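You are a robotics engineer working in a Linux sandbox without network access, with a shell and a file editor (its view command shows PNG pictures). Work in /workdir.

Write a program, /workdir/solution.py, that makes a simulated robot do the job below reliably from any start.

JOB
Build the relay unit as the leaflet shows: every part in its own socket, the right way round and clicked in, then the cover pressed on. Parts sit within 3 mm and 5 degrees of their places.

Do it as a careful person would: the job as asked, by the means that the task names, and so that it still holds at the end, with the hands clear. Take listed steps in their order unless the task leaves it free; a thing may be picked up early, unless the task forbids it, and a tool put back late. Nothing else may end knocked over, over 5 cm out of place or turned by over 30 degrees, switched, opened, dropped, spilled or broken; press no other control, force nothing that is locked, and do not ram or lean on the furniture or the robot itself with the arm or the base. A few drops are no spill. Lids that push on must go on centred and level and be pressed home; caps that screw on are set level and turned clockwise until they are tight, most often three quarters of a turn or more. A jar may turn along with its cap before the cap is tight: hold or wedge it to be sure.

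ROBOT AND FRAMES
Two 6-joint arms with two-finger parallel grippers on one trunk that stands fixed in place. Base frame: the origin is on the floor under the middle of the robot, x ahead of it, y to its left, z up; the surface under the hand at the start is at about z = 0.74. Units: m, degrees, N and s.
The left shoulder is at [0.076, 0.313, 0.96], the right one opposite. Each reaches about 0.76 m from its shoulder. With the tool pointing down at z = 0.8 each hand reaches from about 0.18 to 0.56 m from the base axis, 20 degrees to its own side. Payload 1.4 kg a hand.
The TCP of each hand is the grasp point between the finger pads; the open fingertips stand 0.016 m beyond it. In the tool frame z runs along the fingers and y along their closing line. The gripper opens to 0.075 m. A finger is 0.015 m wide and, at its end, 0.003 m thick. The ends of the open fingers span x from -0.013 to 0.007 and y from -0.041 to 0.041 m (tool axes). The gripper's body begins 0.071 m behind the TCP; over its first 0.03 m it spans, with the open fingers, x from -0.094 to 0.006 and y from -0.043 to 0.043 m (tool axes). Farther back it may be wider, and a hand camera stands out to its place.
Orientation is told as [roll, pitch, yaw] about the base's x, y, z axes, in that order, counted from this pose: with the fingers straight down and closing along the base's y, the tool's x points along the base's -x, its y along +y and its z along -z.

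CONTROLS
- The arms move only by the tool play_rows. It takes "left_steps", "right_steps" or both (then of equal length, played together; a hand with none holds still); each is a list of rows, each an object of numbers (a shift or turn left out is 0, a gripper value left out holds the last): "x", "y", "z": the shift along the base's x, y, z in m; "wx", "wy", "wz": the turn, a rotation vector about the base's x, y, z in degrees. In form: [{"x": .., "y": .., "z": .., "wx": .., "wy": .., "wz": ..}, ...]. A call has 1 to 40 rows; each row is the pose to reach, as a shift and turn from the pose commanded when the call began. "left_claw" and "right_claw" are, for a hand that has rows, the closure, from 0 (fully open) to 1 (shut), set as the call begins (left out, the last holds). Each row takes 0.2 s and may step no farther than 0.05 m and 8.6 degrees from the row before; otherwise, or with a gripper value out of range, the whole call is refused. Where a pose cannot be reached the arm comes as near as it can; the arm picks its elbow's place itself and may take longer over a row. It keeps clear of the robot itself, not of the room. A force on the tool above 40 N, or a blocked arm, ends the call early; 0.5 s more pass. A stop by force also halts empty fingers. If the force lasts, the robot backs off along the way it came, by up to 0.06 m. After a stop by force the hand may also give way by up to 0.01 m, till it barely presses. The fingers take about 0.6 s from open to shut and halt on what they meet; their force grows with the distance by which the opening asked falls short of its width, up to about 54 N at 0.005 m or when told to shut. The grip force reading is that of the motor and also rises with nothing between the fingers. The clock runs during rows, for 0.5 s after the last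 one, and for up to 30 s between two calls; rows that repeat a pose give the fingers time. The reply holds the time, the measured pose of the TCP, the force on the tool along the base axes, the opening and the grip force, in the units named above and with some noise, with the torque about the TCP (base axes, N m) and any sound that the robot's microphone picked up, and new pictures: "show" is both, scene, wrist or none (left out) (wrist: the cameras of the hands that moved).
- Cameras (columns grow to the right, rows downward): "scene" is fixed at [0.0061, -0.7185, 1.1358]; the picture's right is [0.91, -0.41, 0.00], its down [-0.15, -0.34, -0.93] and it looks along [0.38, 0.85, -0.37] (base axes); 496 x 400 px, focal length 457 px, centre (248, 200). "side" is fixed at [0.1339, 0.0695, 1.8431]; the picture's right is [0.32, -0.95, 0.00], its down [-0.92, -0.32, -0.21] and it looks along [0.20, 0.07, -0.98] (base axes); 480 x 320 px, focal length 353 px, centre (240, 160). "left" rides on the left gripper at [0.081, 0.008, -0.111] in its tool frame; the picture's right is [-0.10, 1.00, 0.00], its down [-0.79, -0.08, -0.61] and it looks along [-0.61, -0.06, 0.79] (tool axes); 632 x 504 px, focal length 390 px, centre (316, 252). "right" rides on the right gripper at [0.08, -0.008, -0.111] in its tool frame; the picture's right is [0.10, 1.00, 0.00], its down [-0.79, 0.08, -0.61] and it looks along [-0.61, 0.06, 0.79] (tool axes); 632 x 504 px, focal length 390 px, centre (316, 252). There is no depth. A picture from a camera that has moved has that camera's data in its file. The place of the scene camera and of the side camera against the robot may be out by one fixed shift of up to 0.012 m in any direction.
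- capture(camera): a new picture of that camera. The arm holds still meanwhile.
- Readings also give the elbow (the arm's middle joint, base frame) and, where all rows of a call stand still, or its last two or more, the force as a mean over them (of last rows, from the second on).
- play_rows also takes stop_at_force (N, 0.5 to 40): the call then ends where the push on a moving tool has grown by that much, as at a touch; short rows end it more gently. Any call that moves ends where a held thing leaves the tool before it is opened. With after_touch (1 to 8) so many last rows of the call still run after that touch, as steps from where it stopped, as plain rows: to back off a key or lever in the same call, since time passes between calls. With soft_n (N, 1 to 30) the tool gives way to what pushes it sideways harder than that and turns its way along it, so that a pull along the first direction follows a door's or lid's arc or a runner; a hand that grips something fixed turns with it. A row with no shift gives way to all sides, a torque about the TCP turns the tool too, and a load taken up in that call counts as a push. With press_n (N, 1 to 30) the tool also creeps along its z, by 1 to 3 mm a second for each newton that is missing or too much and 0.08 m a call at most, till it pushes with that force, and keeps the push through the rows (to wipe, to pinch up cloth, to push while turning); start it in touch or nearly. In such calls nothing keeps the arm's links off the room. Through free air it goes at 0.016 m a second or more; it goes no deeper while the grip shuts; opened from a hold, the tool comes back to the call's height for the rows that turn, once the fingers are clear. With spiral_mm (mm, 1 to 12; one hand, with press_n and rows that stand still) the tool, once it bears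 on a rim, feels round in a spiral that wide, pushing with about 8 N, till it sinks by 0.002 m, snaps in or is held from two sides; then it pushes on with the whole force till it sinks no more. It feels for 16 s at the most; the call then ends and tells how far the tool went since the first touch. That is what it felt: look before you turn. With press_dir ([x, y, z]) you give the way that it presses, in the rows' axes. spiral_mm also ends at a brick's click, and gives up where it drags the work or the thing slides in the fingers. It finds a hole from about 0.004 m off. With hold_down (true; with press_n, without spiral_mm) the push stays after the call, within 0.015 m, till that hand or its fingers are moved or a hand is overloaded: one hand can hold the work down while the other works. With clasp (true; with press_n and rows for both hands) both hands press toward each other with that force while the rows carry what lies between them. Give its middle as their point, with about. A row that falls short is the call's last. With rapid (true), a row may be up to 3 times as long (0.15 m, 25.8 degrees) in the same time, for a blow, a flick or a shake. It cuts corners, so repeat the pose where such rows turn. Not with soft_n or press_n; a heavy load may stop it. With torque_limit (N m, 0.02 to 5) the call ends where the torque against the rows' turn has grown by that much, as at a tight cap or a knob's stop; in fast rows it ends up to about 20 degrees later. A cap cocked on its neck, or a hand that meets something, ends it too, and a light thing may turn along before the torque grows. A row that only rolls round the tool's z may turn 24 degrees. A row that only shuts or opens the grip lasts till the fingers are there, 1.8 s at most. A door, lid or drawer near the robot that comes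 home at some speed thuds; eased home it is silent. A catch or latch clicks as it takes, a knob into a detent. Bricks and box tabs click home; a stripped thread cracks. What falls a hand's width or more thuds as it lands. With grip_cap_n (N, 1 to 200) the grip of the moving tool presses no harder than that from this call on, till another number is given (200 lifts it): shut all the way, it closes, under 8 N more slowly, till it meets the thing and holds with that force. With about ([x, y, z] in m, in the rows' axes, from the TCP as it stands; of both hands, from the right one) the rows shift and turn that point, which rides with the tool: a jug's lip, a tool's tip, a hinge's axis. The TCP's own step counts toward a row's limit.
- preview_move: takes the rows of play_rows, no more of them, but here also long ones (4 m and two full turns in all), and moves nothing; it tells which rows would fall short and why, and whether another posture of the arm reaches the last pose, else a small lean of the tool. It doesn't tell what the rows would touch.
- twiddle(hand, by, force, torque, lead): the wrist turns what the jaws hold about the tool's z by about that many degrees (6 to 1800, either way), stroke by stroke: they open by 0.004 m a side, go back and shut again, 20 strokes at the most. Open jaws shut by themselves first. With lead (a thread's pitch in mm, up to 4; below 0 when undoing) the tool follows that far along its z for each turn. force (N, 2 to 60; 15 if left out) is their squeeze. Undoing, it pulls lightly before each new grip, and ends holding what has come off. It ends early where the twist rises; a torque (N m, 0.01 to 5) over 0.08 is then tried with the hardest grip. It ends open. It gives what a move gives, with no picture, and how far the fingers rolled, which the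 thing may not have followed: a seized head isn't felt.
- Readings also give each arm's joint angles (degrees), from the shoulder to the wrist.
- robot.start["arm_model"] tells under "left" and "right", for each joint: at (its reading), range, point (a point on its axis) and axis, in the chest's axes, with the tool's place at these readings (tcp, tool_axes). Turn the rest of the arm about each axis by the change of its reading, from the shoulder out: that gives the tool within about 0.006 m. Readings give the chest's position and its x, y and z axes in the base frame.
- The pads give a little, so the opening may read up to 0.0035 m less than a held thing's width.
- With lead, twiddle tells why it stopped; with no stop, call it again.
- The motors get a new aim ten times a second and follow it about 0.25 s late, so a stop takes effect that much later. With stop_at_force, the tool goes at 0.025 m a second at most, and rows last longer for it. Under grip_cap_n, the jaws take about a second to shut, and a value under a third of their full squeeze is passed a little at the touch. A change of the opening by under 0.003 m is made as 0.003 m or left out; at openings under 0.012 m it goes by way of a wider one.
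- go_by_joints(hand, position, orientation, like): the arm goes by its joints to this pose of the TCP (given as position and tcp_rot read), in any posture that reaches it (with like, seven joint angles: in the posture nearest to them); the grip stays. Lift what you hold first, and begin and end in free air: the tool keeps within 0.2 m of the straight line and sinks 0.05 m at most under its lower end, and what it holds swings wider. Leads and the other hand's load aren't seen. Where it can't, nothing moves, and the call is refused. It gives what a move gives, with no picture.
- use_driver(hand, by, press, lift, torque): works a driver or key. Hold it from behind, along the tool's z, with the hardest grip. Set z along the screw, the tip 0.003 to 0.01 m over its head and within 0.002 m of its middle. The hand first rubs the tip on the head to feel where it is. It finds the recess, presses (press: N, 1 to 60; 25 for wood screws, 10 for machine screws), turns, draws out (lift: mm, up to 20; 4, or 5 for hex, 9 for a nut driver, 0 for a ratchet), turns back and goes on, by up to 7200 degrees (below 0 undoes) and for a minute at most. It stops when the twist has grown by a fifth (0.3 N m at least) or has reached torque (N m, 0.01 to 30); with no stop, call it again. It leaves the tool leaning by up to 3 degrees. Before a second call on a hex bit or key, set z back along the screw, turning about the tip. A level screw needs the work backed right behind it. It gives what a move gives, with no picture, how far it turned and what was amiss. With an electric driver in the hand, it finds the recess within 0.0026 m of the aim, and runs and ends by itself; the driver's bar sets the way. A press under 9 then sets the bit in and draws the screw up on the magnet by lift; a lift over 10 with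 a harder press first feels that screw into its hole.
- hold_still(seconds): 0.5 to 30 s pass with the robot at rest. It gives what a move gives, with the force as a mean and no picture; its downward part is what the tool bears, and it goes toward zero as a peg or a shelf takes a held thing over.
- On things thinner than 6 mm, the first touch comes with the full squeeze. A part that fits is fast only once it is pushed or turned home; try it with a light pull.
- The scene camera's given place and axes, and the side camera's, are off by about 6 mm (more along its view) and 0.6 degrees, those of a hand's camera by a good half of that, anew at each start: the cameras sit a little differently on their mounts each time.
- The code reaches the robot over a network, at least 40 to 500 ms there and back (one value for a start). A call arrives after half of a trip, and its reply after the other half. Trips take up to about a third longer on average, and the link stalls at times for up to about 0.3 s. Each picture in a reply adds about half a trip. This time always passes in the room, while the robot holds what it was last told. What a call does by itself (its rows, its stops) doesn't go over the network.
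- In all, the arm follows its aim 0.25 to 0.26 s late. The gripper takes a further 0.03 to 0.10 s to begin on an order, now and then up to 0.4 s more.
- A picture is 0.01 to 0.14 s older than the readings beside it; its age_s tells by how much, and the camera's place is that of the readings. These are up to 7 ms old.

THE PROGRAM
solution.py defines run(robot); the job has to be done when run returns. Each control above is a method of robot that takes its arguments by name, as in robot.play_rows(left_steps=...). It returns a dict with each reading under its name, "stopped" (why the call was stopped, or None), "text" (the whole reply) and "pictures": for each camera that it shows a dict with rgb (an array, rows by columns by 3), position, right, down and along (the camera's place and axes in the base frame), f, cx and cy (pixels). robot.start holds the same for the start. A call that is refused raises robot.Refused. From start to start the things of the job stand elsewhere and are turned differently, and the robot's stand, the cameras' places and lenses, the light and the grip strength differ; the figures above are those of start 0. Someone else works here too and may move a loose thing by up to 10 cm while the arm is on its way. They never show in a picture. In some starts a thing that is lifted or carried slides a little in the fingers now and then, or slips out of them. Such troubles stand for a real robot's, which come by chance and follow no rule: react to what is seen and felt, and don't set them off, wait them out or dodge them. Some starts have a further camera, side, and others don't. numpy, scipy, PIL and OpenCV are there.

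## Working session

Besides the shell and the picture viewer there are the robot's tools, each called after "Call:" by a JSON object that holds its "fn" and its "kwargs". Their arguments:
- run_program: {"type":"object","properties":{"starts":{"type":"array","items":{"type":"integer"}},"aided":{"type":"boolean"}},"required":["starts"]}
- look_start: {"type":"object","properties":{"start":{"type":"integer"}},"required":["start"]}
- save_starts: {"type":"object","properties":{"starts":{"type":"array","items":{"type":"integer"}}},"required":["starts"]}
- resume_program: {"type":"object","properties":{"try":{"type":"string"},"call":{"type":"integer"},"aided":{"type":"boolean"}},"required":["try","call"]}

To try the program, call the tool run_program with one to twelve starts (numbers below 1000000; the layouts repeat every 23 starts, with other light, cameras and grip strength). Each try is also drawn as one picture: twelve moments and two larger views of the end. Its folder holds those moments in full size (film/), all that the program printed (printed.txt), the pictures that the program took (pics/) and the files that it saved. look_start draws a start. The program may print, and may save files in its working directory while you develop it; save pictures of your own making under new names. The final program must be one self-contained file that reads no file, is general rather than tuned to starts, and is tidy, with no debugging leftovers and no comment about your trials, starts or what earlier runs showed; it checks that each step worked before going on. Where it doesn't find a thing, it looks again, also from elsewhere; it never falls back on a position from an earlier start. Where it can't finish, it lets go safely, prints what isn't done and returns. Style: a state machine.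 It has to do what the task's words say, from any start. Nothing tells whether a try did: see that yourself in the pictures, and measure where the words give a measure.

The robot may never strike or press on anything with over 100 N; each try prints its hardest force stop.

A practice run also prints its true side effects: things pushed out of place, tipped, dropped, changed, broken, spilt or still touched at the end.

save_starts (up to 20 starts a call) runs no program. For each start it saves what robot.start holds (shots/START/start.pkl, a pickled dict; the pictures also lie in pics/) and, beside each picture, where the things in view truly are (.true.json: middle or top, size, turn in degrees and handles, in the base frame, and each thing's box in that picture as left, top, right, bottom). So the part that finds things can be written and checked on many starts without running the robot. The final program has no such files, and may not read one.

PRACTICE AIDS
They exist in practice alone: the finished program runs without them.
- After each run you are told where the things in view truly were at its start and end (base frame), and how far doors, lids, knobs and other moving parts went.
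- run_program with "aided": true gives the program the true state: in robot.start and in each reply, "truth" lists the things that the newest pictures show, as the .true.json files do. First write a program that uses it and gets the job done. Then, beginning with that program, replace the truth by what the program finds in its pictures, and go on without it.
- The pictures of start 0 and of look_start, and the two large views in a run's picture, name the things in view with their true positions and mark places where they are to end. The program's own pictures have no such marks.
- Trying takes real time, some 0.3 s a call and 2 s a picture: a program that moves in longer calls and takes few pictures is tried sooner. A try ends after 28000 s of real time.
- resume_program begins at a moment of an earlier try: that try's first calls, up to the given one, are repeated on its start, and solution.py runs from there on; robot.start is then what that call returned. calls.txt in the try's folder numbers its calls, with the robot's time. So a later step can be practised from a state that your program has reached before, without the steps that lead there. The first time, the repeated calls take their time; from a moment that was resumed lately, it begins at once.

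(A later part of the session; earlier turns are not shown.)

```bash
cd /workdir; cat src/c_models.py src/d_fit.py
```

```text
from b_shape import *

# ----------------------------------------------------------------------------- the things of the job

PAINT = {
    "black": (45, 45, 48), "finger": (62, 62, 64), "floor": (130, 130, 138), "post": (135, 135, 143),
    "wall": (92, 92, 102), "frame": (62, 62, 68), "plate": (185, 185, 185), "screw": (105, 105, 108),
    "key": (205, 190, 70), "tray": (80, 80, 95), "pocket": (70, 70, 82), "pcb": (55, 125, 75), "navy": (65, 80, 160),
    "white": (225, 225, 228), "metal": (175, 180, 185), "fin": (190, 192, 195), "shade": (75, 78, 82),
    "green": (75, 175, 100), "blue": (65, 125, 210), "orange": (215, 130, 55), "red": (205, 60, 60),
    "yellow": (215, 195, 65), "gold": (205, 185, 120), "paper": (225, 225, 222),
}
COLUMNS = (-72.0, -41.0, 41.0, 72.0)
FUSE_COLOURS = ("red", "yellow", "blue", "green")
RELAY_COLOURS = ("orange", "blue", "blue", "orange")

# Cross-sections of a finger from its tip back: z, front x, back x, inner y, outer y (tool frame, y from the pad).
FINGER = np.array([
    (16.0, 6.5, -3.8, 0.0, 0.6), (14.5, 7.5, -5.5, 0.0, 1.7), (7.9, 7.9, -11.5, 0.0, 2.7), (-2.1, 7.9, -19.9, 0.0, 4.5),
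    (-12.1, 7.9, -27.5, 0.0, 6.1), (-24.1, 8.2, -38.5, 1.0, 10.7), (-36.1, 8.2, -49.5, 1.4, 15.8),
    (-48.1, 8.2, -66.8, 1.8, 20.9), (-56.1, 9.0, -85.8, 2.2, 22.7), (-62.1, 8.4, -91.7, 1.5, 22.8)])
OPEN = 75.0


@functools.lru_cache(maxsize=64)
def fingers_shape(opening):
    shape = Shape()
    for side in (-1, 1):
        shape.loft([(rect(front - back, outer - inner, (front + back) / 2, side * (opening + inner + outer) / 2), z)
                    for z, front, back, inner, outer in FINGER[::-1]], "finger")
    return shape.done(shaded=False)


def palm_shape():
    shape = Shape()
    shape.prism(rect(102, 130, -41), -93, -59, "finger")
    return shape.done(shaded=False)


def nest_shape():
    """The housing in its nest; the origin is under its middle, and its key is at +x +y."""
    shape, plate = Shape(), rect(239.8, 169.9)
    shape.loft([(plate, 0), (plate, 5.7), (grow(plate, -1.9), 7.6)], "plate")
    for x, y in itertools.product((-112.1, 112.1), (-77.1, 77.1)):
        shape.prism(disc(4.2, x, y), 7.6, 8.8, "screw")
    frame_out, gap, wall, bore = rect(208.8, 138.7), rect(196.6, 126.5), rect(192.0, 122.1), rect(184.5, 114.5)
    shape.loft([(frame_out, 7.6), (frame_out, 16.5), (gap, 16.5), (gap, 7.6)], "frame", caps=False)
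    shape.patch(gap, 7.6, "black")
    shape.loft([(wall, 7.6), (wall, 27.6), (grow(bore, 1.9), 27.6), (bore, 25.3), (bore, 12)], "wall", caps=False)
    shape.patch(bore, 12, "floor")
    for x, y in itertools.product((-70, 0, 70), (-44, 44)):
        shape.prism(disc(5.1, x, y), 12, 18.7, "post")
    foot, top = (np.array([(x, y - cut), (x, y), (x - cut, y)]) for x, y, cut in ((92.2, 57.2, 13.9), (92.7, 57.7, 11.6)))
    shape.loft([(foot, 12), (foot, 24.8), (top, 27.65)], "key")
    return shape.done()


def board_shape():
    """The board; the origin is in the middle of the sheet's top face, and its cut corner is at +x +y."""
    shape = Shape()
    shape.prism(rect(184, 114, cut=14.7), -1.9, 0, "pcb")
    black = [(rect(29.4, 5.4, 0, 32), 6.2, 1.8, 0.6), (rect(17.4, 5.4, -4, 46), 6.2, 1.8, 0.6)]
    for x, colour in zip(COLUMNS, FUSE_COLOURS):
        black += [(rect(14.2, 30, x, 0, 3.9), 8.1, 1.6, 0.5), (rect(15.5, 2.4, x, 39), 7.1, 2.0, 0.8)]
        shape.patch(rect(18.4, 4.8, x, 30.2), 0, colour)
        shape.socket(rect(16.1, 9, x, -41, 2.8), 0, 7.05, 2.0, 1.0, "green")
    for bore, high, wall, lead in black:
        shape.socket(bore, 0, high, wall, lead, "black")
        shape.patch(bore, 0, "frame")
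    shape.block(27.9, 23.9, -1.3, 23.9, 1.3, "navy")
    shape.patch(rect(18.4, 14.4), 23.9, "white")
    for x in (-11.5, 11.5):
        shape.socket(disc(2.4, x, -41), 0, 5.3, 2.4, 0.7, "white")
        shape.patch(disc(2.4, x, -41), 0, "metal")
    shape.prism(rect(10, 11.8, 0, -41), 0, 5, "black")
    return shape.done()


def tray_shape(width, pockets=(), ribs=()):
    shape = Shape()
    shape.block(width, 130.4, 0, 8, 1.7, "tray")
    for bore in pockets:
        shape.socket(bore, 8, 11.5, 2, 0.5, "pocket")
    for x in ribs:
        shape.prism(rect(10, 110, x), 8, 16, "pocket")
    return shape.done()


PALM, NEST, BOARD = palm_shape(), nest_shape(), board_shape()
TRAY_COLUMNS = (-72, -24, 24, 72)
LEFT_TRAY = tray_shape(210.4, [rect(14.2, 30, x, -28, 3.9) for x in TRAY_COLUMNS] + [
    rect(29.4, 5.4, -45, 29), rect(17.4, 5.4, -49, 43), disc(2.4, 33.5, 36), disc(2.4, 56.5, 36)])
RIGHT_TRAY = tray_shape(210.4, [rect(15.5, 2.4, x, -31) for x in TRAY_COLUMNS]
                        + [rect(16.1, 9, x, 30, 2.8) for x in TRAY_COLUMNS])
REST = tray_shape(200.4, ribs=(-62, 62))
from c_models import *

# ----------------------------------------------------------------------------- pictures and pose fitting


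class View:
    """A picture with its camera's pose, and the things that stand in the way as (shape, pose) in the camera's frame."""

    def __init__(self, picture, pose):
        self.rgb = picture["rgb"]
        self.smooth = cv2.GaussianBlur(self.rgb.astype(np.float32), (0, 0), 0.6)
        self.focal = picture["f"]
        self.centre = np.array([picture["cx"], picture["cy"]]) - 0.5
        self.size = np.array(self.rgb.shape[1::-1])
        self.pose = pose
        self.blockers = []
        self.gain = np.ones(3)
        self.smaller = {}

    def shrunk(self, times):
        """The same view with so many times fewer rows and columns."""
        if times == 1:
            return self
        if times not in self.smaller:
            width, height = self.size // times
            rgb = cv2.resize(self.rgb[:height * times, :width * times], (width, height), interpolation=cv2.INTER_AREA)
            cx, cy = (self.centre + 0.5) / times
            self.smaller[times] = View({"rgb": rgb, "f": self.focal / times, "cx": cx, "cy": cy}, None)
        small = self.smaller[times]
        small.pose, small.blockers, small.gain = self.pose, self.blockers, self.gain
        return small

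    def flatten(self, local):
        return local[..., :2] / np.maximum(local[..., 2:], 1.0) * self.focal + self.centre

    def project(self, points):
        return self.flatten(carry(inverse(self.pose), points))

    def rays(self, pixels):
        flat = (np.asarray(pixels, float) - self.centre) / self.focal
        return np.concatenate([flat, np.ones(flat.shape[:-1] + (1,))], -1) @ self.pose[:3, :3].T

    def ground(self, pixels, height):
        """Where the rays of these pixels meet a level plane."""
        rays = self.rays(pixels)
        return self.pose[:3, 3] + rays * (height - self.pose[2, 3]) / np.minimum(rays[..., 2:], -1e-3)

    def free(self):
        """Mask of the pixels that no blocker covers."""
        small = self.shrunk(4)
        mask = cv2.erode((small.draw(self.blockers, (0, 0, *small.size), 1) < 0).astype(np.uint8), None)
        return cv2.resize(mask, self.size.tolist(), interpolation=cv2.INTER_NEAREST)

    def window(self, shape, local, margin):
        """Left, top, right and bottom of the part of the picture round a shape, or None."""
        points = carry(local, shape.points)
        pixels = self.flatten(points[points[:, 2] > 20])
        if len(pixels) == 0:
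            return None
        low = np.maximum(np.floor(pixels.min(0) - margin), 0).astype(int)
        high = np.minimum(np.ceil(pixels.max(0) + margin), self.size).astype(int)
        return (*low, *high) if (high - low > 8).all() else None

    def draw(self, things, window, fine):
        """Number of the nearest face at each of fine x fine points a pixel (-1: none), for (shape, pose) pairs."""
        left, top, right, bottom = window
        width, height = (right - left) * fine, (bottom - top) * fine
        faces, nearness = np.full((height, width), -1, np.int16), np.zeros((height, width), np.float32)
        columns, rows = np.arange(width, dtype=np.float32), np.arange(height, dtype=np.float32)
        middle, focal = (self.centre - (left, top) + 0.5) * fine - 0.5, self.focal * fine
        first = 0
        for shape, local in things:
            corners, normals = carry(local, shape.corners), shape.normals @ local[:3, :3].T
            offsets = (corners[:, 0] * normals).sum(1)
            flat = corners[..., :2] / np.maximum(corners[..., 2:], 1.0) * focal + middle
            low = np.maximum(np.ceil(flat.min(1)), 0).astype(int)
            high = np.minimum(np.floor(flat.max(1)) + 1, (width, height)).astype(int)
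            shown = np.nonzero((offsets < -1e-6) & (corners[..., 2].min(1) > 10) & (high > low).all(1))[0]
            flat, planes = flat[shown], normals[shown] / offsets[shown, None] / (focal, focal, 1)
            planes[:, 2] -= planes[:, :2] @ middle
            sides = np.roll(flat, -1, 1) - flat
            slopes = sides[..., 0] / np.where(np.abs(sides[..., 1]) < 1e-6, 1, sides[..., 1])
            starts = flat[..., 0] - slopes * flat[..., 1]
            lefts = np.where(sides[..., 1] > 1e-6, starts, -1e12)
            rights = np.where(sides[..., 1] < -1e-6, starts, 1e12)
            for k, (i, (x0, y0), (x1, y1), (a, b, c)) in enumerate(
                    zip(shown.tolist(), low[shown].tolist(), high[shown].tolist(), planes.tolist())):
                x, y = columns[x0:x1], rows[y0:y1, None]
                run = y * slopes[k]
                near = a * x + (b * y + c)
                seen = (x >= (run + lefts[k]).max(1, keepdims=True).astype(np.float32))
                seen &= x <= (run + rights[k]).min(1, keepdims=True).astype(np.float32)
                seen &= near > nearness[y0:y1, x0:x1]
                np.copyto(nearness[y0:y1, x0:x1], near, where=seen)
                np.copyto(faces[y0:y1, x0:x1], first + i, where=seen)
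            first += len(shape.corners)
        return faces


def sample(image, x, y):
    return cv2.remap(image, x.astype(np.float32), y.astype(np.float32), cv2.INTER_LINEAR,
                     borderMode=cv2.BORDER_REPLICATE)


class Sketch:
    """A shape drawn into a view, and how well the picture's edges match its edges at each small offset."""

    HALF = 4
    TAPER = np.exp(-0.5 * (np.arange(-HALF, HALF + 1) / 3.0) ** 2).astype(np.float32)
    NOISE = 150.0
    FLOOR = 0.04

    def __init__(self, view, shape, pose, reach, learn, extras=()):
        self.view, self.shape, self.count = view, shape, 0
        back = inverse(view.pose)
        self.local = back @ pose
        self.window = view.window(shape, self.local, reach + 6)
        if self.window is None:
            return
        left, top, right, bottom = self.window
        self.fine = 3 if (right - left) * (bottom - top) < 30000 else 2 if reach < 5 else 1
        self.things = [(shape, self.local)] + [(other, back @ place) for other, place in extras] + view.blockers
        self.faces = view.draw(self.things, self.window, self.fine)
        self.real = view.smooth[top:bottom, left:right]
        self.colour_in(learn)
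        self.find_edges(reach)
        if self.count:
            self.match(reach)

    def colour_in(self, learn):
        """Colour each group of faces: by its paint or, with learn, as the picture shows it."""
        firsts = np.cumsum([0] + [len(shape.group_paint) for shape, _ in self.things])
        total, self.own = firsts[-1], firsts[1]
        self.group = np.concatenate([shape.group + first for (shape, _), first in zip(self.things, firsts)] + [[total]])
        self.paints = np.array([PAINT[paint] for shape, _ in self.things for paint in shape.group_paint], float)
        rise = np.concatenate([shape.group_normal @ (self.view.pose @ local)[2, :3] for shape, local in self.things])
        palette = self.paints * self.view.gain * (0.66 + 0.34 * np.clip(rise, -0.3, 1))[:, None]
        self.labels = labels = self.group[self.faces[self.fine // 2::self.fine, self.fine // 2::self.fine]].astype(np.int16)
        self.pure = cv2.erode(labels, None) == cv2.dilate(labels, None)
        if learn:
            weights, flat = np.where(self.pure, 1.0, 0.05).ravel(), labels.ravel()
            sums = np.stack([np.bincount(flat, weights * self.real[..., c].ravel(), total + 1) for c in range(3)], 1)
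            palette = (sums[:-1] + 0.1 * palette) / (np.bincount(flat, weights, total + 1)[:-1, None] + 0.1)
        self.palette = palette
        table = np.zeros((total + 1, 4), np.uint8)
        table[:-1] = np.c_[np.clip(palette, 0, 255), np.full(total, 255)]
        drawn = table[self.group].view(np.uint32)[:, 0][self.faces].view(np.uint8).reshape(*self.faces.shape, 4)
        drawn = cv2.resize(drawn, self.real.shape[1::-1], interpolation=cv2.INTER_AREA)
        self.drawn = cv2.GaussianBlur(drawn.astype(np.float32), (0, 0), 0.8)

    def find_edges(self, reach):
        """Pick points along the shape's visible edges."""
        shape, view = self.shape, self.view
        start, end = carry(self.local, shape.edge_from), carry(self.local, shape.edge_to)
        facing = ((shape.normals[shape.edge_face] @ self.local[:3, :3].T) * start).sum(1) < 0
        along = view.flatten(end) - view.flatten(start)
        lengths = np.linalg.norm(along, axis=1) * (facing & (start[:, 2] > 10) & (end[:, 2] > 10))
        self.spacing = float(np.clip(lengths.sum() / 2500, 2.5, 9))
        counts = np.clip((lengths / self.spacing).astype(int), lengths > 3, 150)
        edge = np.repeat(np.arange(len(counts)), counts)
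        index = np.arange(len(edge)) - np.repeat(np.cumsum(counts) - counts, counts)
        share = ((index + 1) / (counts[edge] + 1))[:, None]
        pixels = view.flatten(start[edge] + share * (end - start)[edge])
        normals = unit(along[edge])[:, ::-1] * (-1, 1)
        keep = ((pixels > 4) & (pixels < view.size - 5)).all(1)

        def face_at(offset):
            x, y = ((pixels + offset * normals - self.window[:2] + 0.5) * self.fine).astype(int).T
            return self.faces[np.clip(y, 0, self.faces.shape[0] - 1), np.clip(x, 0, self.faces.shape[1] - 1)]

        gap = 0.15 + 0.7 / self.fine
        inner, outer = face_at(-gap), face_at(gap)
        keep &= (inner == shape.edge_face[edge]) & (self.group[inner] != self.group[outer])
        blocker = len(self.group) - 1 - sum(len(other.corners) for other, _ in view.blockers)
        keep &= face_at(-2.5) < blocker
        kept = np.nonzero(keep)[0]
        twins = shape.edge_name[edge] * 400 + np.where(
            (shape.edge_to - shape.edge_from)[edge] @ (1, 0.37, 0.11) > 0, index, counts[edge] - 1 - index)
        kept = kept[np.unique(twins[kept], return_index=True)[1]]
        self.edge, self.share, self.count = edge[kept], share[kept], len(kept)
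        self.pixels, self.normals = pixels[kept], normals[kept]
        self.points = shape.edge_from[self.edge] + self.share * (shape.edge_to - shape.edge_from)[self.edge]

    def match(self, reach):
        """Compare the drawn and the real colour steps across each edge point, at offsets of half a pixel."""
        half, wide = self.HALF, int(2 * reach)
        self.offsets = np.arange(-wide, wide + 1) * 0.5

        def across(image, origin, steps, lateral):
            spots = (self.pixels - origin + lateral * self.normals[:, ::-1] * (1, -1))[:, None]
            spots = spots + self.normals[:, None] * (np.arange(-steps, steps + 1) * 0.5)[:, None]
            return sample(image, spots[..., 0], spots[..., 1])

        real = sum(across(self.view.smooth, 0, wide + half + 1, side) for side in (-0.7, 0.7)) / 2
        drawn = across(self.drawn, self.window[:2], half + 1, 0)
        open_ends = 255.1 - drawn[:, [0, -1], 3]
        lean = (open_ends[:, 1] / open_ends.sum(1))[:, None, None]
        ground = (1 - lean) * real[:, :2 * wide + 1] + lean * real[:, -2 * wide - 1:]
        real_step, drawn_step = real[:, 2:] - real[:, :-2], drawn[:, 2:] - drawn[:, :-2]
        colour, cover = drawn_step[..., :3], drawn_step[..., 3] / 255
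        windows = sliding_window_view(real_step, 2 * half + 1, axis=1)
        common = np.einsum("ndct,ntc->nd", windows, colour * self.TAPER[:, None])
        common -= (np.einsum("ndct,nt->ndc", windows, cover * self.TAPER) * ground).sum(2)
        real_power = sliding_window_view((real_step ** 2).sum(2), 2 * half + 1, axis=1) @ self.TAPER
        drawn_power = ((colour ** 2).sum(2) @ self.TAPER)[:, None] + (cover ** 2 @ self.TAPER)[:, None] * (ground ** 2).sum(2)
        drawn_power -= 2 * np.einsum("ndc,nc->nd", ground, np.einsum("ntc,nt->nc", colour, cover * self.TAPER))
        drawn_power = np.maximum(drawn_power, 0)
        balance = (4 * real_power * drawn_power / ((real_power + drawn_power) ** 2 + 1)) ** 0.15
        agreement = balance * common / np.sqrt((real_power + self.NOISE) * (drawn_power + self.NOISE))
        self.likeness = np.exp(6 * (agreement - 1))
        self.strength = drawn_power[:, wide] / (drawn_power[:, wide] + 4 * self.NOISE)

    def slopes(self, pose):
        """Offsets of the edge points at another pose, and their derivatives by a step of that pose."""
        local = inverse(self.view.pose) @ pose
        points = carry(local, self.points)
        offsets = ((self.view.flatten(points) - self.pixels) * self.normals).sum(1)
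        pull = np.c_[self.normals, -(self.normals * points[:, :2]).sum(1) / points[:, 2]]
        pull = (pull * self.view.focal / points[:, 2:]) @ local[:3, :3]
        return offsets, np.c_[pull, np.cross(self.points, pull)]

    def pulls(self, offsets, spread):
        """For each edge point: how far off the matching edge lies, and how surely there is one."""
        gaps = self.offsets - offsets[:, None]
        near = np.exp(-0.5 * (gaps / spread) ** 2)
        weights = self.likeness * near
        mass = weights.sum(1) + 1e-12
        return (weights * gaps).sum(1) / mass, mass / (mass + self.FLOOR * 5 * spread)


class Fit:
    """A fitted pose; info is its information matrix, quality the share of the expected edges that was found."""

    def __init__(self, pose, info, quality, sketches):
        self.pose, self.info, self.quality, self.sketches = pose, info, quality, sketches
        self.count = sum(sketch.count for sketch in sketches)


def fit_pose(shape, pose, views, reaches=(6, 3, 2), prior=None, trust=None, extras=(), blind=1):
    """Pose at which the shape's edges lie on the views' edges.

    Each reach is one pass that looks so many pixels across the edges; the first blind passes use the paints' own
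    colours. prior is the pose expected beforehand, trust its information matrix.
    """
    prior = pose if prior is None else prior
    trust = stiffness(30, 20) if trust is None else trust
    info, quality, sketches = np.zeros((6, 6)), 0.0, []
    for number, reach in enumerate(reaches):
        times = math.ceil(reach / 6)
        reach /= times
        sketches = [Sketch(view.shrunk(times), shape, pose, reach, number >= blind, extras) for view in views]
        sketches = [sketch for sketch in sketches if sketch.count >= 8]
        if not sketches:
            return Fit(pose, np.zeros((6, 6)), 0.0, [])
        for spread in np.geomspace(reach * 0.6, max(0.6, reach * 0.15), 9):
            info, push, found, wanted = np.zeros((6, 6)), np.zeros(6), 0.0, 1e-9
            for sketch in sketches:
                offsets, slopes = sketch.slopes(pose)
                gaps, sure = sketch.pulls(offsets, spread)
                weights = sure ** 2 / (0.3 + spread ** 2)
                info += (slopes.T * weights) @ slopes
                push += slopes.T @ (weights * gaps) * (1 + 0.25 / spread ** 2)
                found += sure @ sketch.strength
                wanted += sketch.strength.sum()
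            pose = nudge(pose, np.linalg.solve(info + trust, push + trust @ step_to(pose, prior)))
            quality = found / wanted
    return Fit(pose, info, quality, sketches)
```

```bash
cd /workdir; cat src/e_arm.py src/f_bench.py
```

```text
from d_fit import *

# ----------------------------------------------------------------------------- the arms

LOW_LIMIT = np.array([-148.0, -88.0, 2.0, -88.0, -88.0, -118.0])
HIGH_LIMIT = np.array([148.0, 118.0, 175.0, 88.0, 88.0, 118.0])
JOINT_AXES = ((2, 1), (1, 1), (1, 1), (1, 1), (0, -1), (2, 1))
JOINT_PLACES = ((60, 300, 960), (20, 0, 0), (0, 0, 264), (-60, 0, 245), (0, 0, 74), (0, 0, 0))
TOOL_PLACE = np.array([44.0, 0.0, 166.3])
LINK_MASSES = ((1, (0, 0, 132), 1.2), (2, (-50, 0, 125), 1.0), (3, (0, 0, 60), 0.45), (4, (0, 0, 10), 0.4),
               (5, (0, 0, 70), 0.7))
STEP_UNITS = np.r_[np.ones(3), np.full(3, math.pi / 180)]


def shoulder(hand):
    return np.array(JOINT_PLACES[0], float) * (1, SIDE[hand], 1)


def spins(axis, degrees):
    """spin for an array of angles."""
    c, s = np.cos(np.radians(degrees)), np.sin(np.radians(degrees))
    i, j = (axis + 1) % 3, (axis + 2) % 3
    poses = np.tile(np.eye(4), np.shape(degrees) + (1, 1))
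    poses[..., i, i], poses[..., i, j], poses[..., j, i], poses[..., j, j] = c, -s, s, c
    return poses


def links(hand, joints):
    """Poses of the six links and of the tool, for one set of joint angles or an array of them."""
    poses, pose = [], np.eye(4)
    for number, ((axis, sign), place) in enumerate(zip(JOINT_AXES, JOINT_PLACES)):
        pose = pose @ shift(*(place if number else shoulder(hand))) @ spins(axis, sign * joints[..., number])
        poses.append(pose)
    return poses + [pose @ shift(*TOOL_PLACE)]


def joints_for(hand, poses):
    """Joint angles for tool poses; the elbow's angle is 0 where they are out of reach."""
    rot = poses[..., :3, :3]
    wrist = poses[..., :3, 3] - rot @ TOOL_PLACE - shoulder(hand)
    pan = np.degrees(np.arctan2(wrist[..., 1], wrist[..., 0]))
    local = spins(2, -pan)[..., :3, :3] @ rot
    sway = np.degrees(np.arcsin(np.clip(local[..., 1, 2], -1, 1)))
    pitch = (np.degrees(np.arctan2(local[..., 0, 2], local[..., 2, 2])) + 45) % 360 - 45
    rest = (spins(0, sway) @ spins(1, -pitch))[..., :3, :3] @ local
    roll = np.degrees(np.arctan2(rest[..., 1, 0], rest[..., 0, 0]))
    out = np.hypot(wrist[..., 0], wrist[..., 1]) - 20 - 74 * np.sin(np.radians(pitch))
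    up = wrist[..., 2] - 74 * np.cos(np.radians(pitch))
    upper, fore = 264.0, math.hypot(60, 245)
    cosine = (out ** 2 + up ** 2 - upper ** 2 - fore ** 2) / (2 * upper * fore)
    bend = np.arccos(np.clip(cosine, -1, 1))
    lift = np.degrees(np.arctan2(out, up) - np.arctan2(fore * np.sin(bend), upper + fore * np.cos(bend)))
    elbow = np.degrees(bend + math.atan2(60, 245))
    return np.stack([pan, lift, np.where(cosine < 1, elbow, 0), pitch - lift - elbow, sway, roll], -1)


def jacobian(chain):
    """Step of the tool for one degree of each joint."""
    axes = np.array([sign * link[:3, axis] for link, (axis, sign) in zip(chain, JOINT_AXES)])
    levers = chain[-1][:3, 3] - np.array([link[:3, 3] for link in chain[:6]])
    rot = chain[-1][:3, :3]
    return np.c_[np.cross(axes, levers) @ rot, axes @ rot].T * (math.pi / 180)


def gravity_torques(chain):
    """Torque of the links' weight about each joint, in N m."""
    axes = np.array([sign * link[:3, axis] for link, (axis, sign) in zip(chain, JOINT_AXES)])
    points = np.array([link[:3, 3] for link in chain[:6]])
    torques = np.zeros(6)
    for number, place, mass in LINK_MASSES:
        levers = carry(chain[number], place) - points[:number + 1]
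        torques[:number + 1] += (levers[:, 0] * axes[:number + 1, 1] - levers[:, 1] * axes[:number + 1, 0]) * mass * 0.00981
    return torques


class Calibration:
    """How the tools' true poses differ from their readings, learnt from sightings of things that stand still.

    Each arm has an offset and a give under gravity in every joint, and small errors at its foot and at its tool.
    """

    SPREAD = np.r_[1.5, 1.0, 1.0, 2.5, 2.0, 3.0, 0.01, 0.1, 0.3, 0.5, 0.6, 0.1,
                   1.0, 1.0, 1.5, 0.5, 0.5, 0.2, 1.0, 0.5, 1.5, 0.3, 0.3, 0.3]
    USUAL_GIVE = np.array([0.0, 0.03, 0.1, 0.45, 0.5, 0.0])
    ON_TABLE = np.array([30.0, 30.0, 1.0, 0.1, 0.1, 10.0])
    NOISE = np.linalg.inv(stiffness(0.5, 0.12))

    def __init__(self):
        self.errors = {hand: np.zeros(24) for hand in SIDE}
        self.marks, self.guesses, self.sightings = {}, {}, []

    def joint_errors(self, hand, torques):
        return self.errors[hand][:6] + (self.USUAL_GIVE + self.errors[hand][6:12]) * torques

    def true_pose(self, hand, joints):
        errors, foot = self.errors[hand], shift(*shoulder(hand))
        tool = links(hand, joints + self.joint_errors(hand, gravity_torques(links(hand, joints))))[-1]
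        return nudge(nudge(foot, errors[12:18] * STEP_UNITS) @ inverse(foot) @ tool, errors[18:] * STEP_UNITS)

    def reading_for(self, hand, pose):
        """The reading at which the tool truly has this pose."""
        errors, foot = self.errors[hand], shift(*shoulder(hand))
        plain = foot @ inverse(nudge(foot, errors[12:18] * STEP_UNITS)) @ nudge(pose, -errors[18:] * STEP_UNITS)
        joints = joints_for(hand, plain)
        if joints[2] == 0:
            return plain
        return links(hand, joints - self.joint_errors(hand, gravity_torques(links(hand, joints))))[-1]

    def slopes(self, hand, joints):
        """Step of the true tool by each of the arm's errors."""
        chain = links(hand, joints)
        moves = jacobian(chain)
        foot = step_map(shift(*-shoulder(hand)) @ chain[-1]) * STEP_UNITS
        return np.c_[moves, moves * gravity_torques(chain), foot, np.diag(STEP_UNITS)]

    def add_mark(self, name, pose):
        """Name a thing that stands level on the table."""
        self.marks[name] = self.guesses[name] = shift(pose[0, 3], pose[1, 3], TABLE) @ spin(2, heading(pose))

    def sight(self, name, view, fit):
        """Note where a view showed a mark."""
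        weight = np.linalg.inv(4 * np.linalg.inv(fit.info + stiffness(50, 30)) + self.NOISE)
        self.sightings.append((name, view.hand, view.joints, inverse(view.tool) @ fit.pose, weight,
                               self.slopes(view.hand, view.joints)))

    def solve(self, rounds=3):
        hands, names = list(SIDE), list(self.marks)
        spread = np.concatenate([self.SPREAD] * 2 + [self.ON_TABLE * STEP_UNITS] * len(names))
        for number in range(rounds):
            now = np.concatenate([self.errors[hand] for hand in hands]
                                 + [step_to(self.guesses[name], self.marks[name]) for name in names])
            normal, push = np.diag(1 / spread ** 2), -now / spread ** 2
            for name, hand, joints, seen, weight, slopes in self.sightings:
                miss = step_to(self.marks[name], self.true_pose(hand, joints) @ seen)
                rows, first, mark = np.zeros((6, len(now))), 24 * hands.index(hand), 48 + 6 * names.index(name)
                rows[:, first:first + 24], rows[:, mark:mark + 6] = step_map(seen) @ slopes, -np.eye(6)
                weight = weight / (1 + (miss @ weight @ miss) / 30 * (number > 0))
                normal += rows.T @ weight @ rows
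                push -= rows.T @ weight @ miss
            change = np.linalg.solve(normal, push)
            for i, hand in enumerate(hands):
                self.errors[hand] = self.errors[hand] + change[24 * i:24 * i + 24]
            for i, name in enumerate(names):
                self.marks[name] = nudge(self.marks[name], change[48 + 6 * i:54 + 6 * i])
from e_arm import *

# ----------------------------------------------------------------------------- finding the large things

MAT = np.array([160.0, 185.0, 205.0])


def mosaic(views, height=TABLE + 8, cell=3.0):
    """The bench as a camera far above it would see it, pieced together from views."""
    size = (round(1440 / cell), round(720 / cell))
    above = shift(500, 50, height + 10000) @ spin(2, -90) @ spin(0, 180)
    camera = {"rgb": np.zeros(size[::-1] + (3,), np.uint8), "f": 10000 / cell, "cx": size[0] / 2, "cy": size[1] / 2}
    points = View(camera, above).ground(np.stack(np.meshgrid(*map(np.arange, size)), -1), height)
    total, weights = np.tile(MAT * 1e-4, size[::-1] + (1,)), np.full(size[::-1], 1e-4)
    for view in views:
        local = carry(inverse(view.pose), points)
        x, y = np.moveaxis(view.flatten(local), -1, 0)
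        distance = np.linalg.norm(local, axis=2)
        weight = ((view.pose[2, 3] - height) / distance) ** 6 * (local[..., 2] > 50)
        weight *= cv2.remap(view.free(), x.astype(np.float32), y.astype(np.float32), cv2.INTER_NEAREST)
        colours = sample(view.smooth, x, y)
        bluish = (weight > 0.02) & (colours[..., 2] > 1.08 * colours[..., 0]) & (colours[..., 1] > 100)
        if bluish.sum() > 200:
            total += colours * (MAT / np.median(colours[bluish], 0) * weight[..., None])
            weights += weight
    camera["rgb"] = np.clip(total / weights[..., None], 0, 255).astype(np.uint8)
    return View(camera, above)


def search_mosaic(plan, shape, near, radius, headings):
    """The level pose, within radius of near, at which a shape looks most like the mosaic, and how much it does."""
    best = (-1.0, None)
    for angle in headings:
        pose = shift(near[0], near[1], near[2]) @ spin(2, angle)
        sketch = Sketch(plan, shape, pose, 1, False)
        if sketch.window is None:
            continue
        template = sketch.drawn[..., :3] + (1 - sketch.drawn[..., 3:] / 255) * MAT.astype(np.float32)
        left, top, right, bottom = sketch.window
        play = round(radius / 10000 * plan.focal)
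        padded = cv2.copyMakeBorder(plan.smooth, *[play] * 4, cv2.BORDER_REPLICATE)
        scores = cv2.matchTemplate(padded[top:bottom + 2 * play, left:right + 2 * play], template, cv2.TM_CCOEFF_NORMED)
        _, score, _, spot = cv2.minMaxLoc(scores)
        if score > best[0]:
            pose[:3, 3] = plan.ground(plan.project(pose[:3, 3]) + spot - play, near[2])
            best = (score, pose)
    return best[::-1]


def share_seen(view, shape, pose):
    """Share of a shape's corners that lie in the free part of a picture."""
    x, y = view.project(carry(pose, shape.points)).astype(int).T
    inside = (x >= 0) & (x < view.size[0]) & (y >= 0) & (y < view.size[1])
    return view.free()[y[inside], x[inside]].sum() / len(x)


def fit_widely(shape, pose, view, mm, degrees, good, tries=12):
    """Fit from several starts round a pose, until one is good."""
    best, chance = None, np.random.default_rng(0)
    for number in range(tries):
        step = chance.normal(size=6) * np.r_[mm, mm, mm / 2, degrees, degrees, degrees] * STEP_UNITS * (number > 0)
        start = best.pose if number % 3 == 2 else pose
        fit = fit_pose(shape, nudge(start, step), [view], (24, 12, 6, 3, 2), pose, stiffness(4 * mm, 4 * degrees), blind=2)
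        if best is None or fit.quality > best.quality:
            best = fit
        if best.quality > good:
            break
    return best


def largest_patch(mask, opening=3):
    """Columns and rows of the largest connected part of a mask."""
    mask = cv2.morphologyEx(mask.astype(np.uint8), cv2.MORPH_OPEN, np.ones((opening, opening)))
    count, labels, stats, _ = cv2.connectedComponentsWithStats(mask)
    if count < 2:
        return np.zeros((0, 2))
    return np.argwhere(labels == 1 + stats[1:, cv2.CC_STAT_AREA].argmax())[:, ::-1]


def find_leaflet(plan, nest):
    """Pose of the middle of the leaflet's foot, with y pointing away from the robot, or None."""
    red, _, blue = np.moveaxis(plan.smooth, -1, 0)
    x, y = np.moveaxis(plan.ground(np.stack(np.meshgrid(*map(np.arange, plan.size)), -1), TABLE)[..., :2], -1, 0)
    ahead = (x > nest[0, 3] + 110) & (x < nest[0, 3] + 290) & (np.abs(y - nest[1, 3]) < 380)
    columns, rows = largest_patch(ahead & (red > 170) & (blue - red < 22)).astype(int).T
    if len(set(columns)) < 80:
        return None
    edge = np.array([(x[row, column], y[row, column]) for column in set(columns) for row in [rows[columns == column].max()]])
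    lines = [(np.sum(np.abs((edge - point) @ (math.cos(a), math.sin(a))) < 4), a, *point)
             for a in np.radians(np.arange(-20, 21)) for point in edge[::5]]
    _, angle, *point = max(lines)
    pose = shift(*point, TABLE) @ spin(2, math.degrees(angle) - 90)
    along, off, _ = carry(inverse(pose), np.c_[edge, edge[:, 0]]).T
    foot = along[np.abs(off) < 6]
    return pose @ shift((foot.min() + foot.max()) / 2, np.median(off[np.abs(off) < 6]))
```

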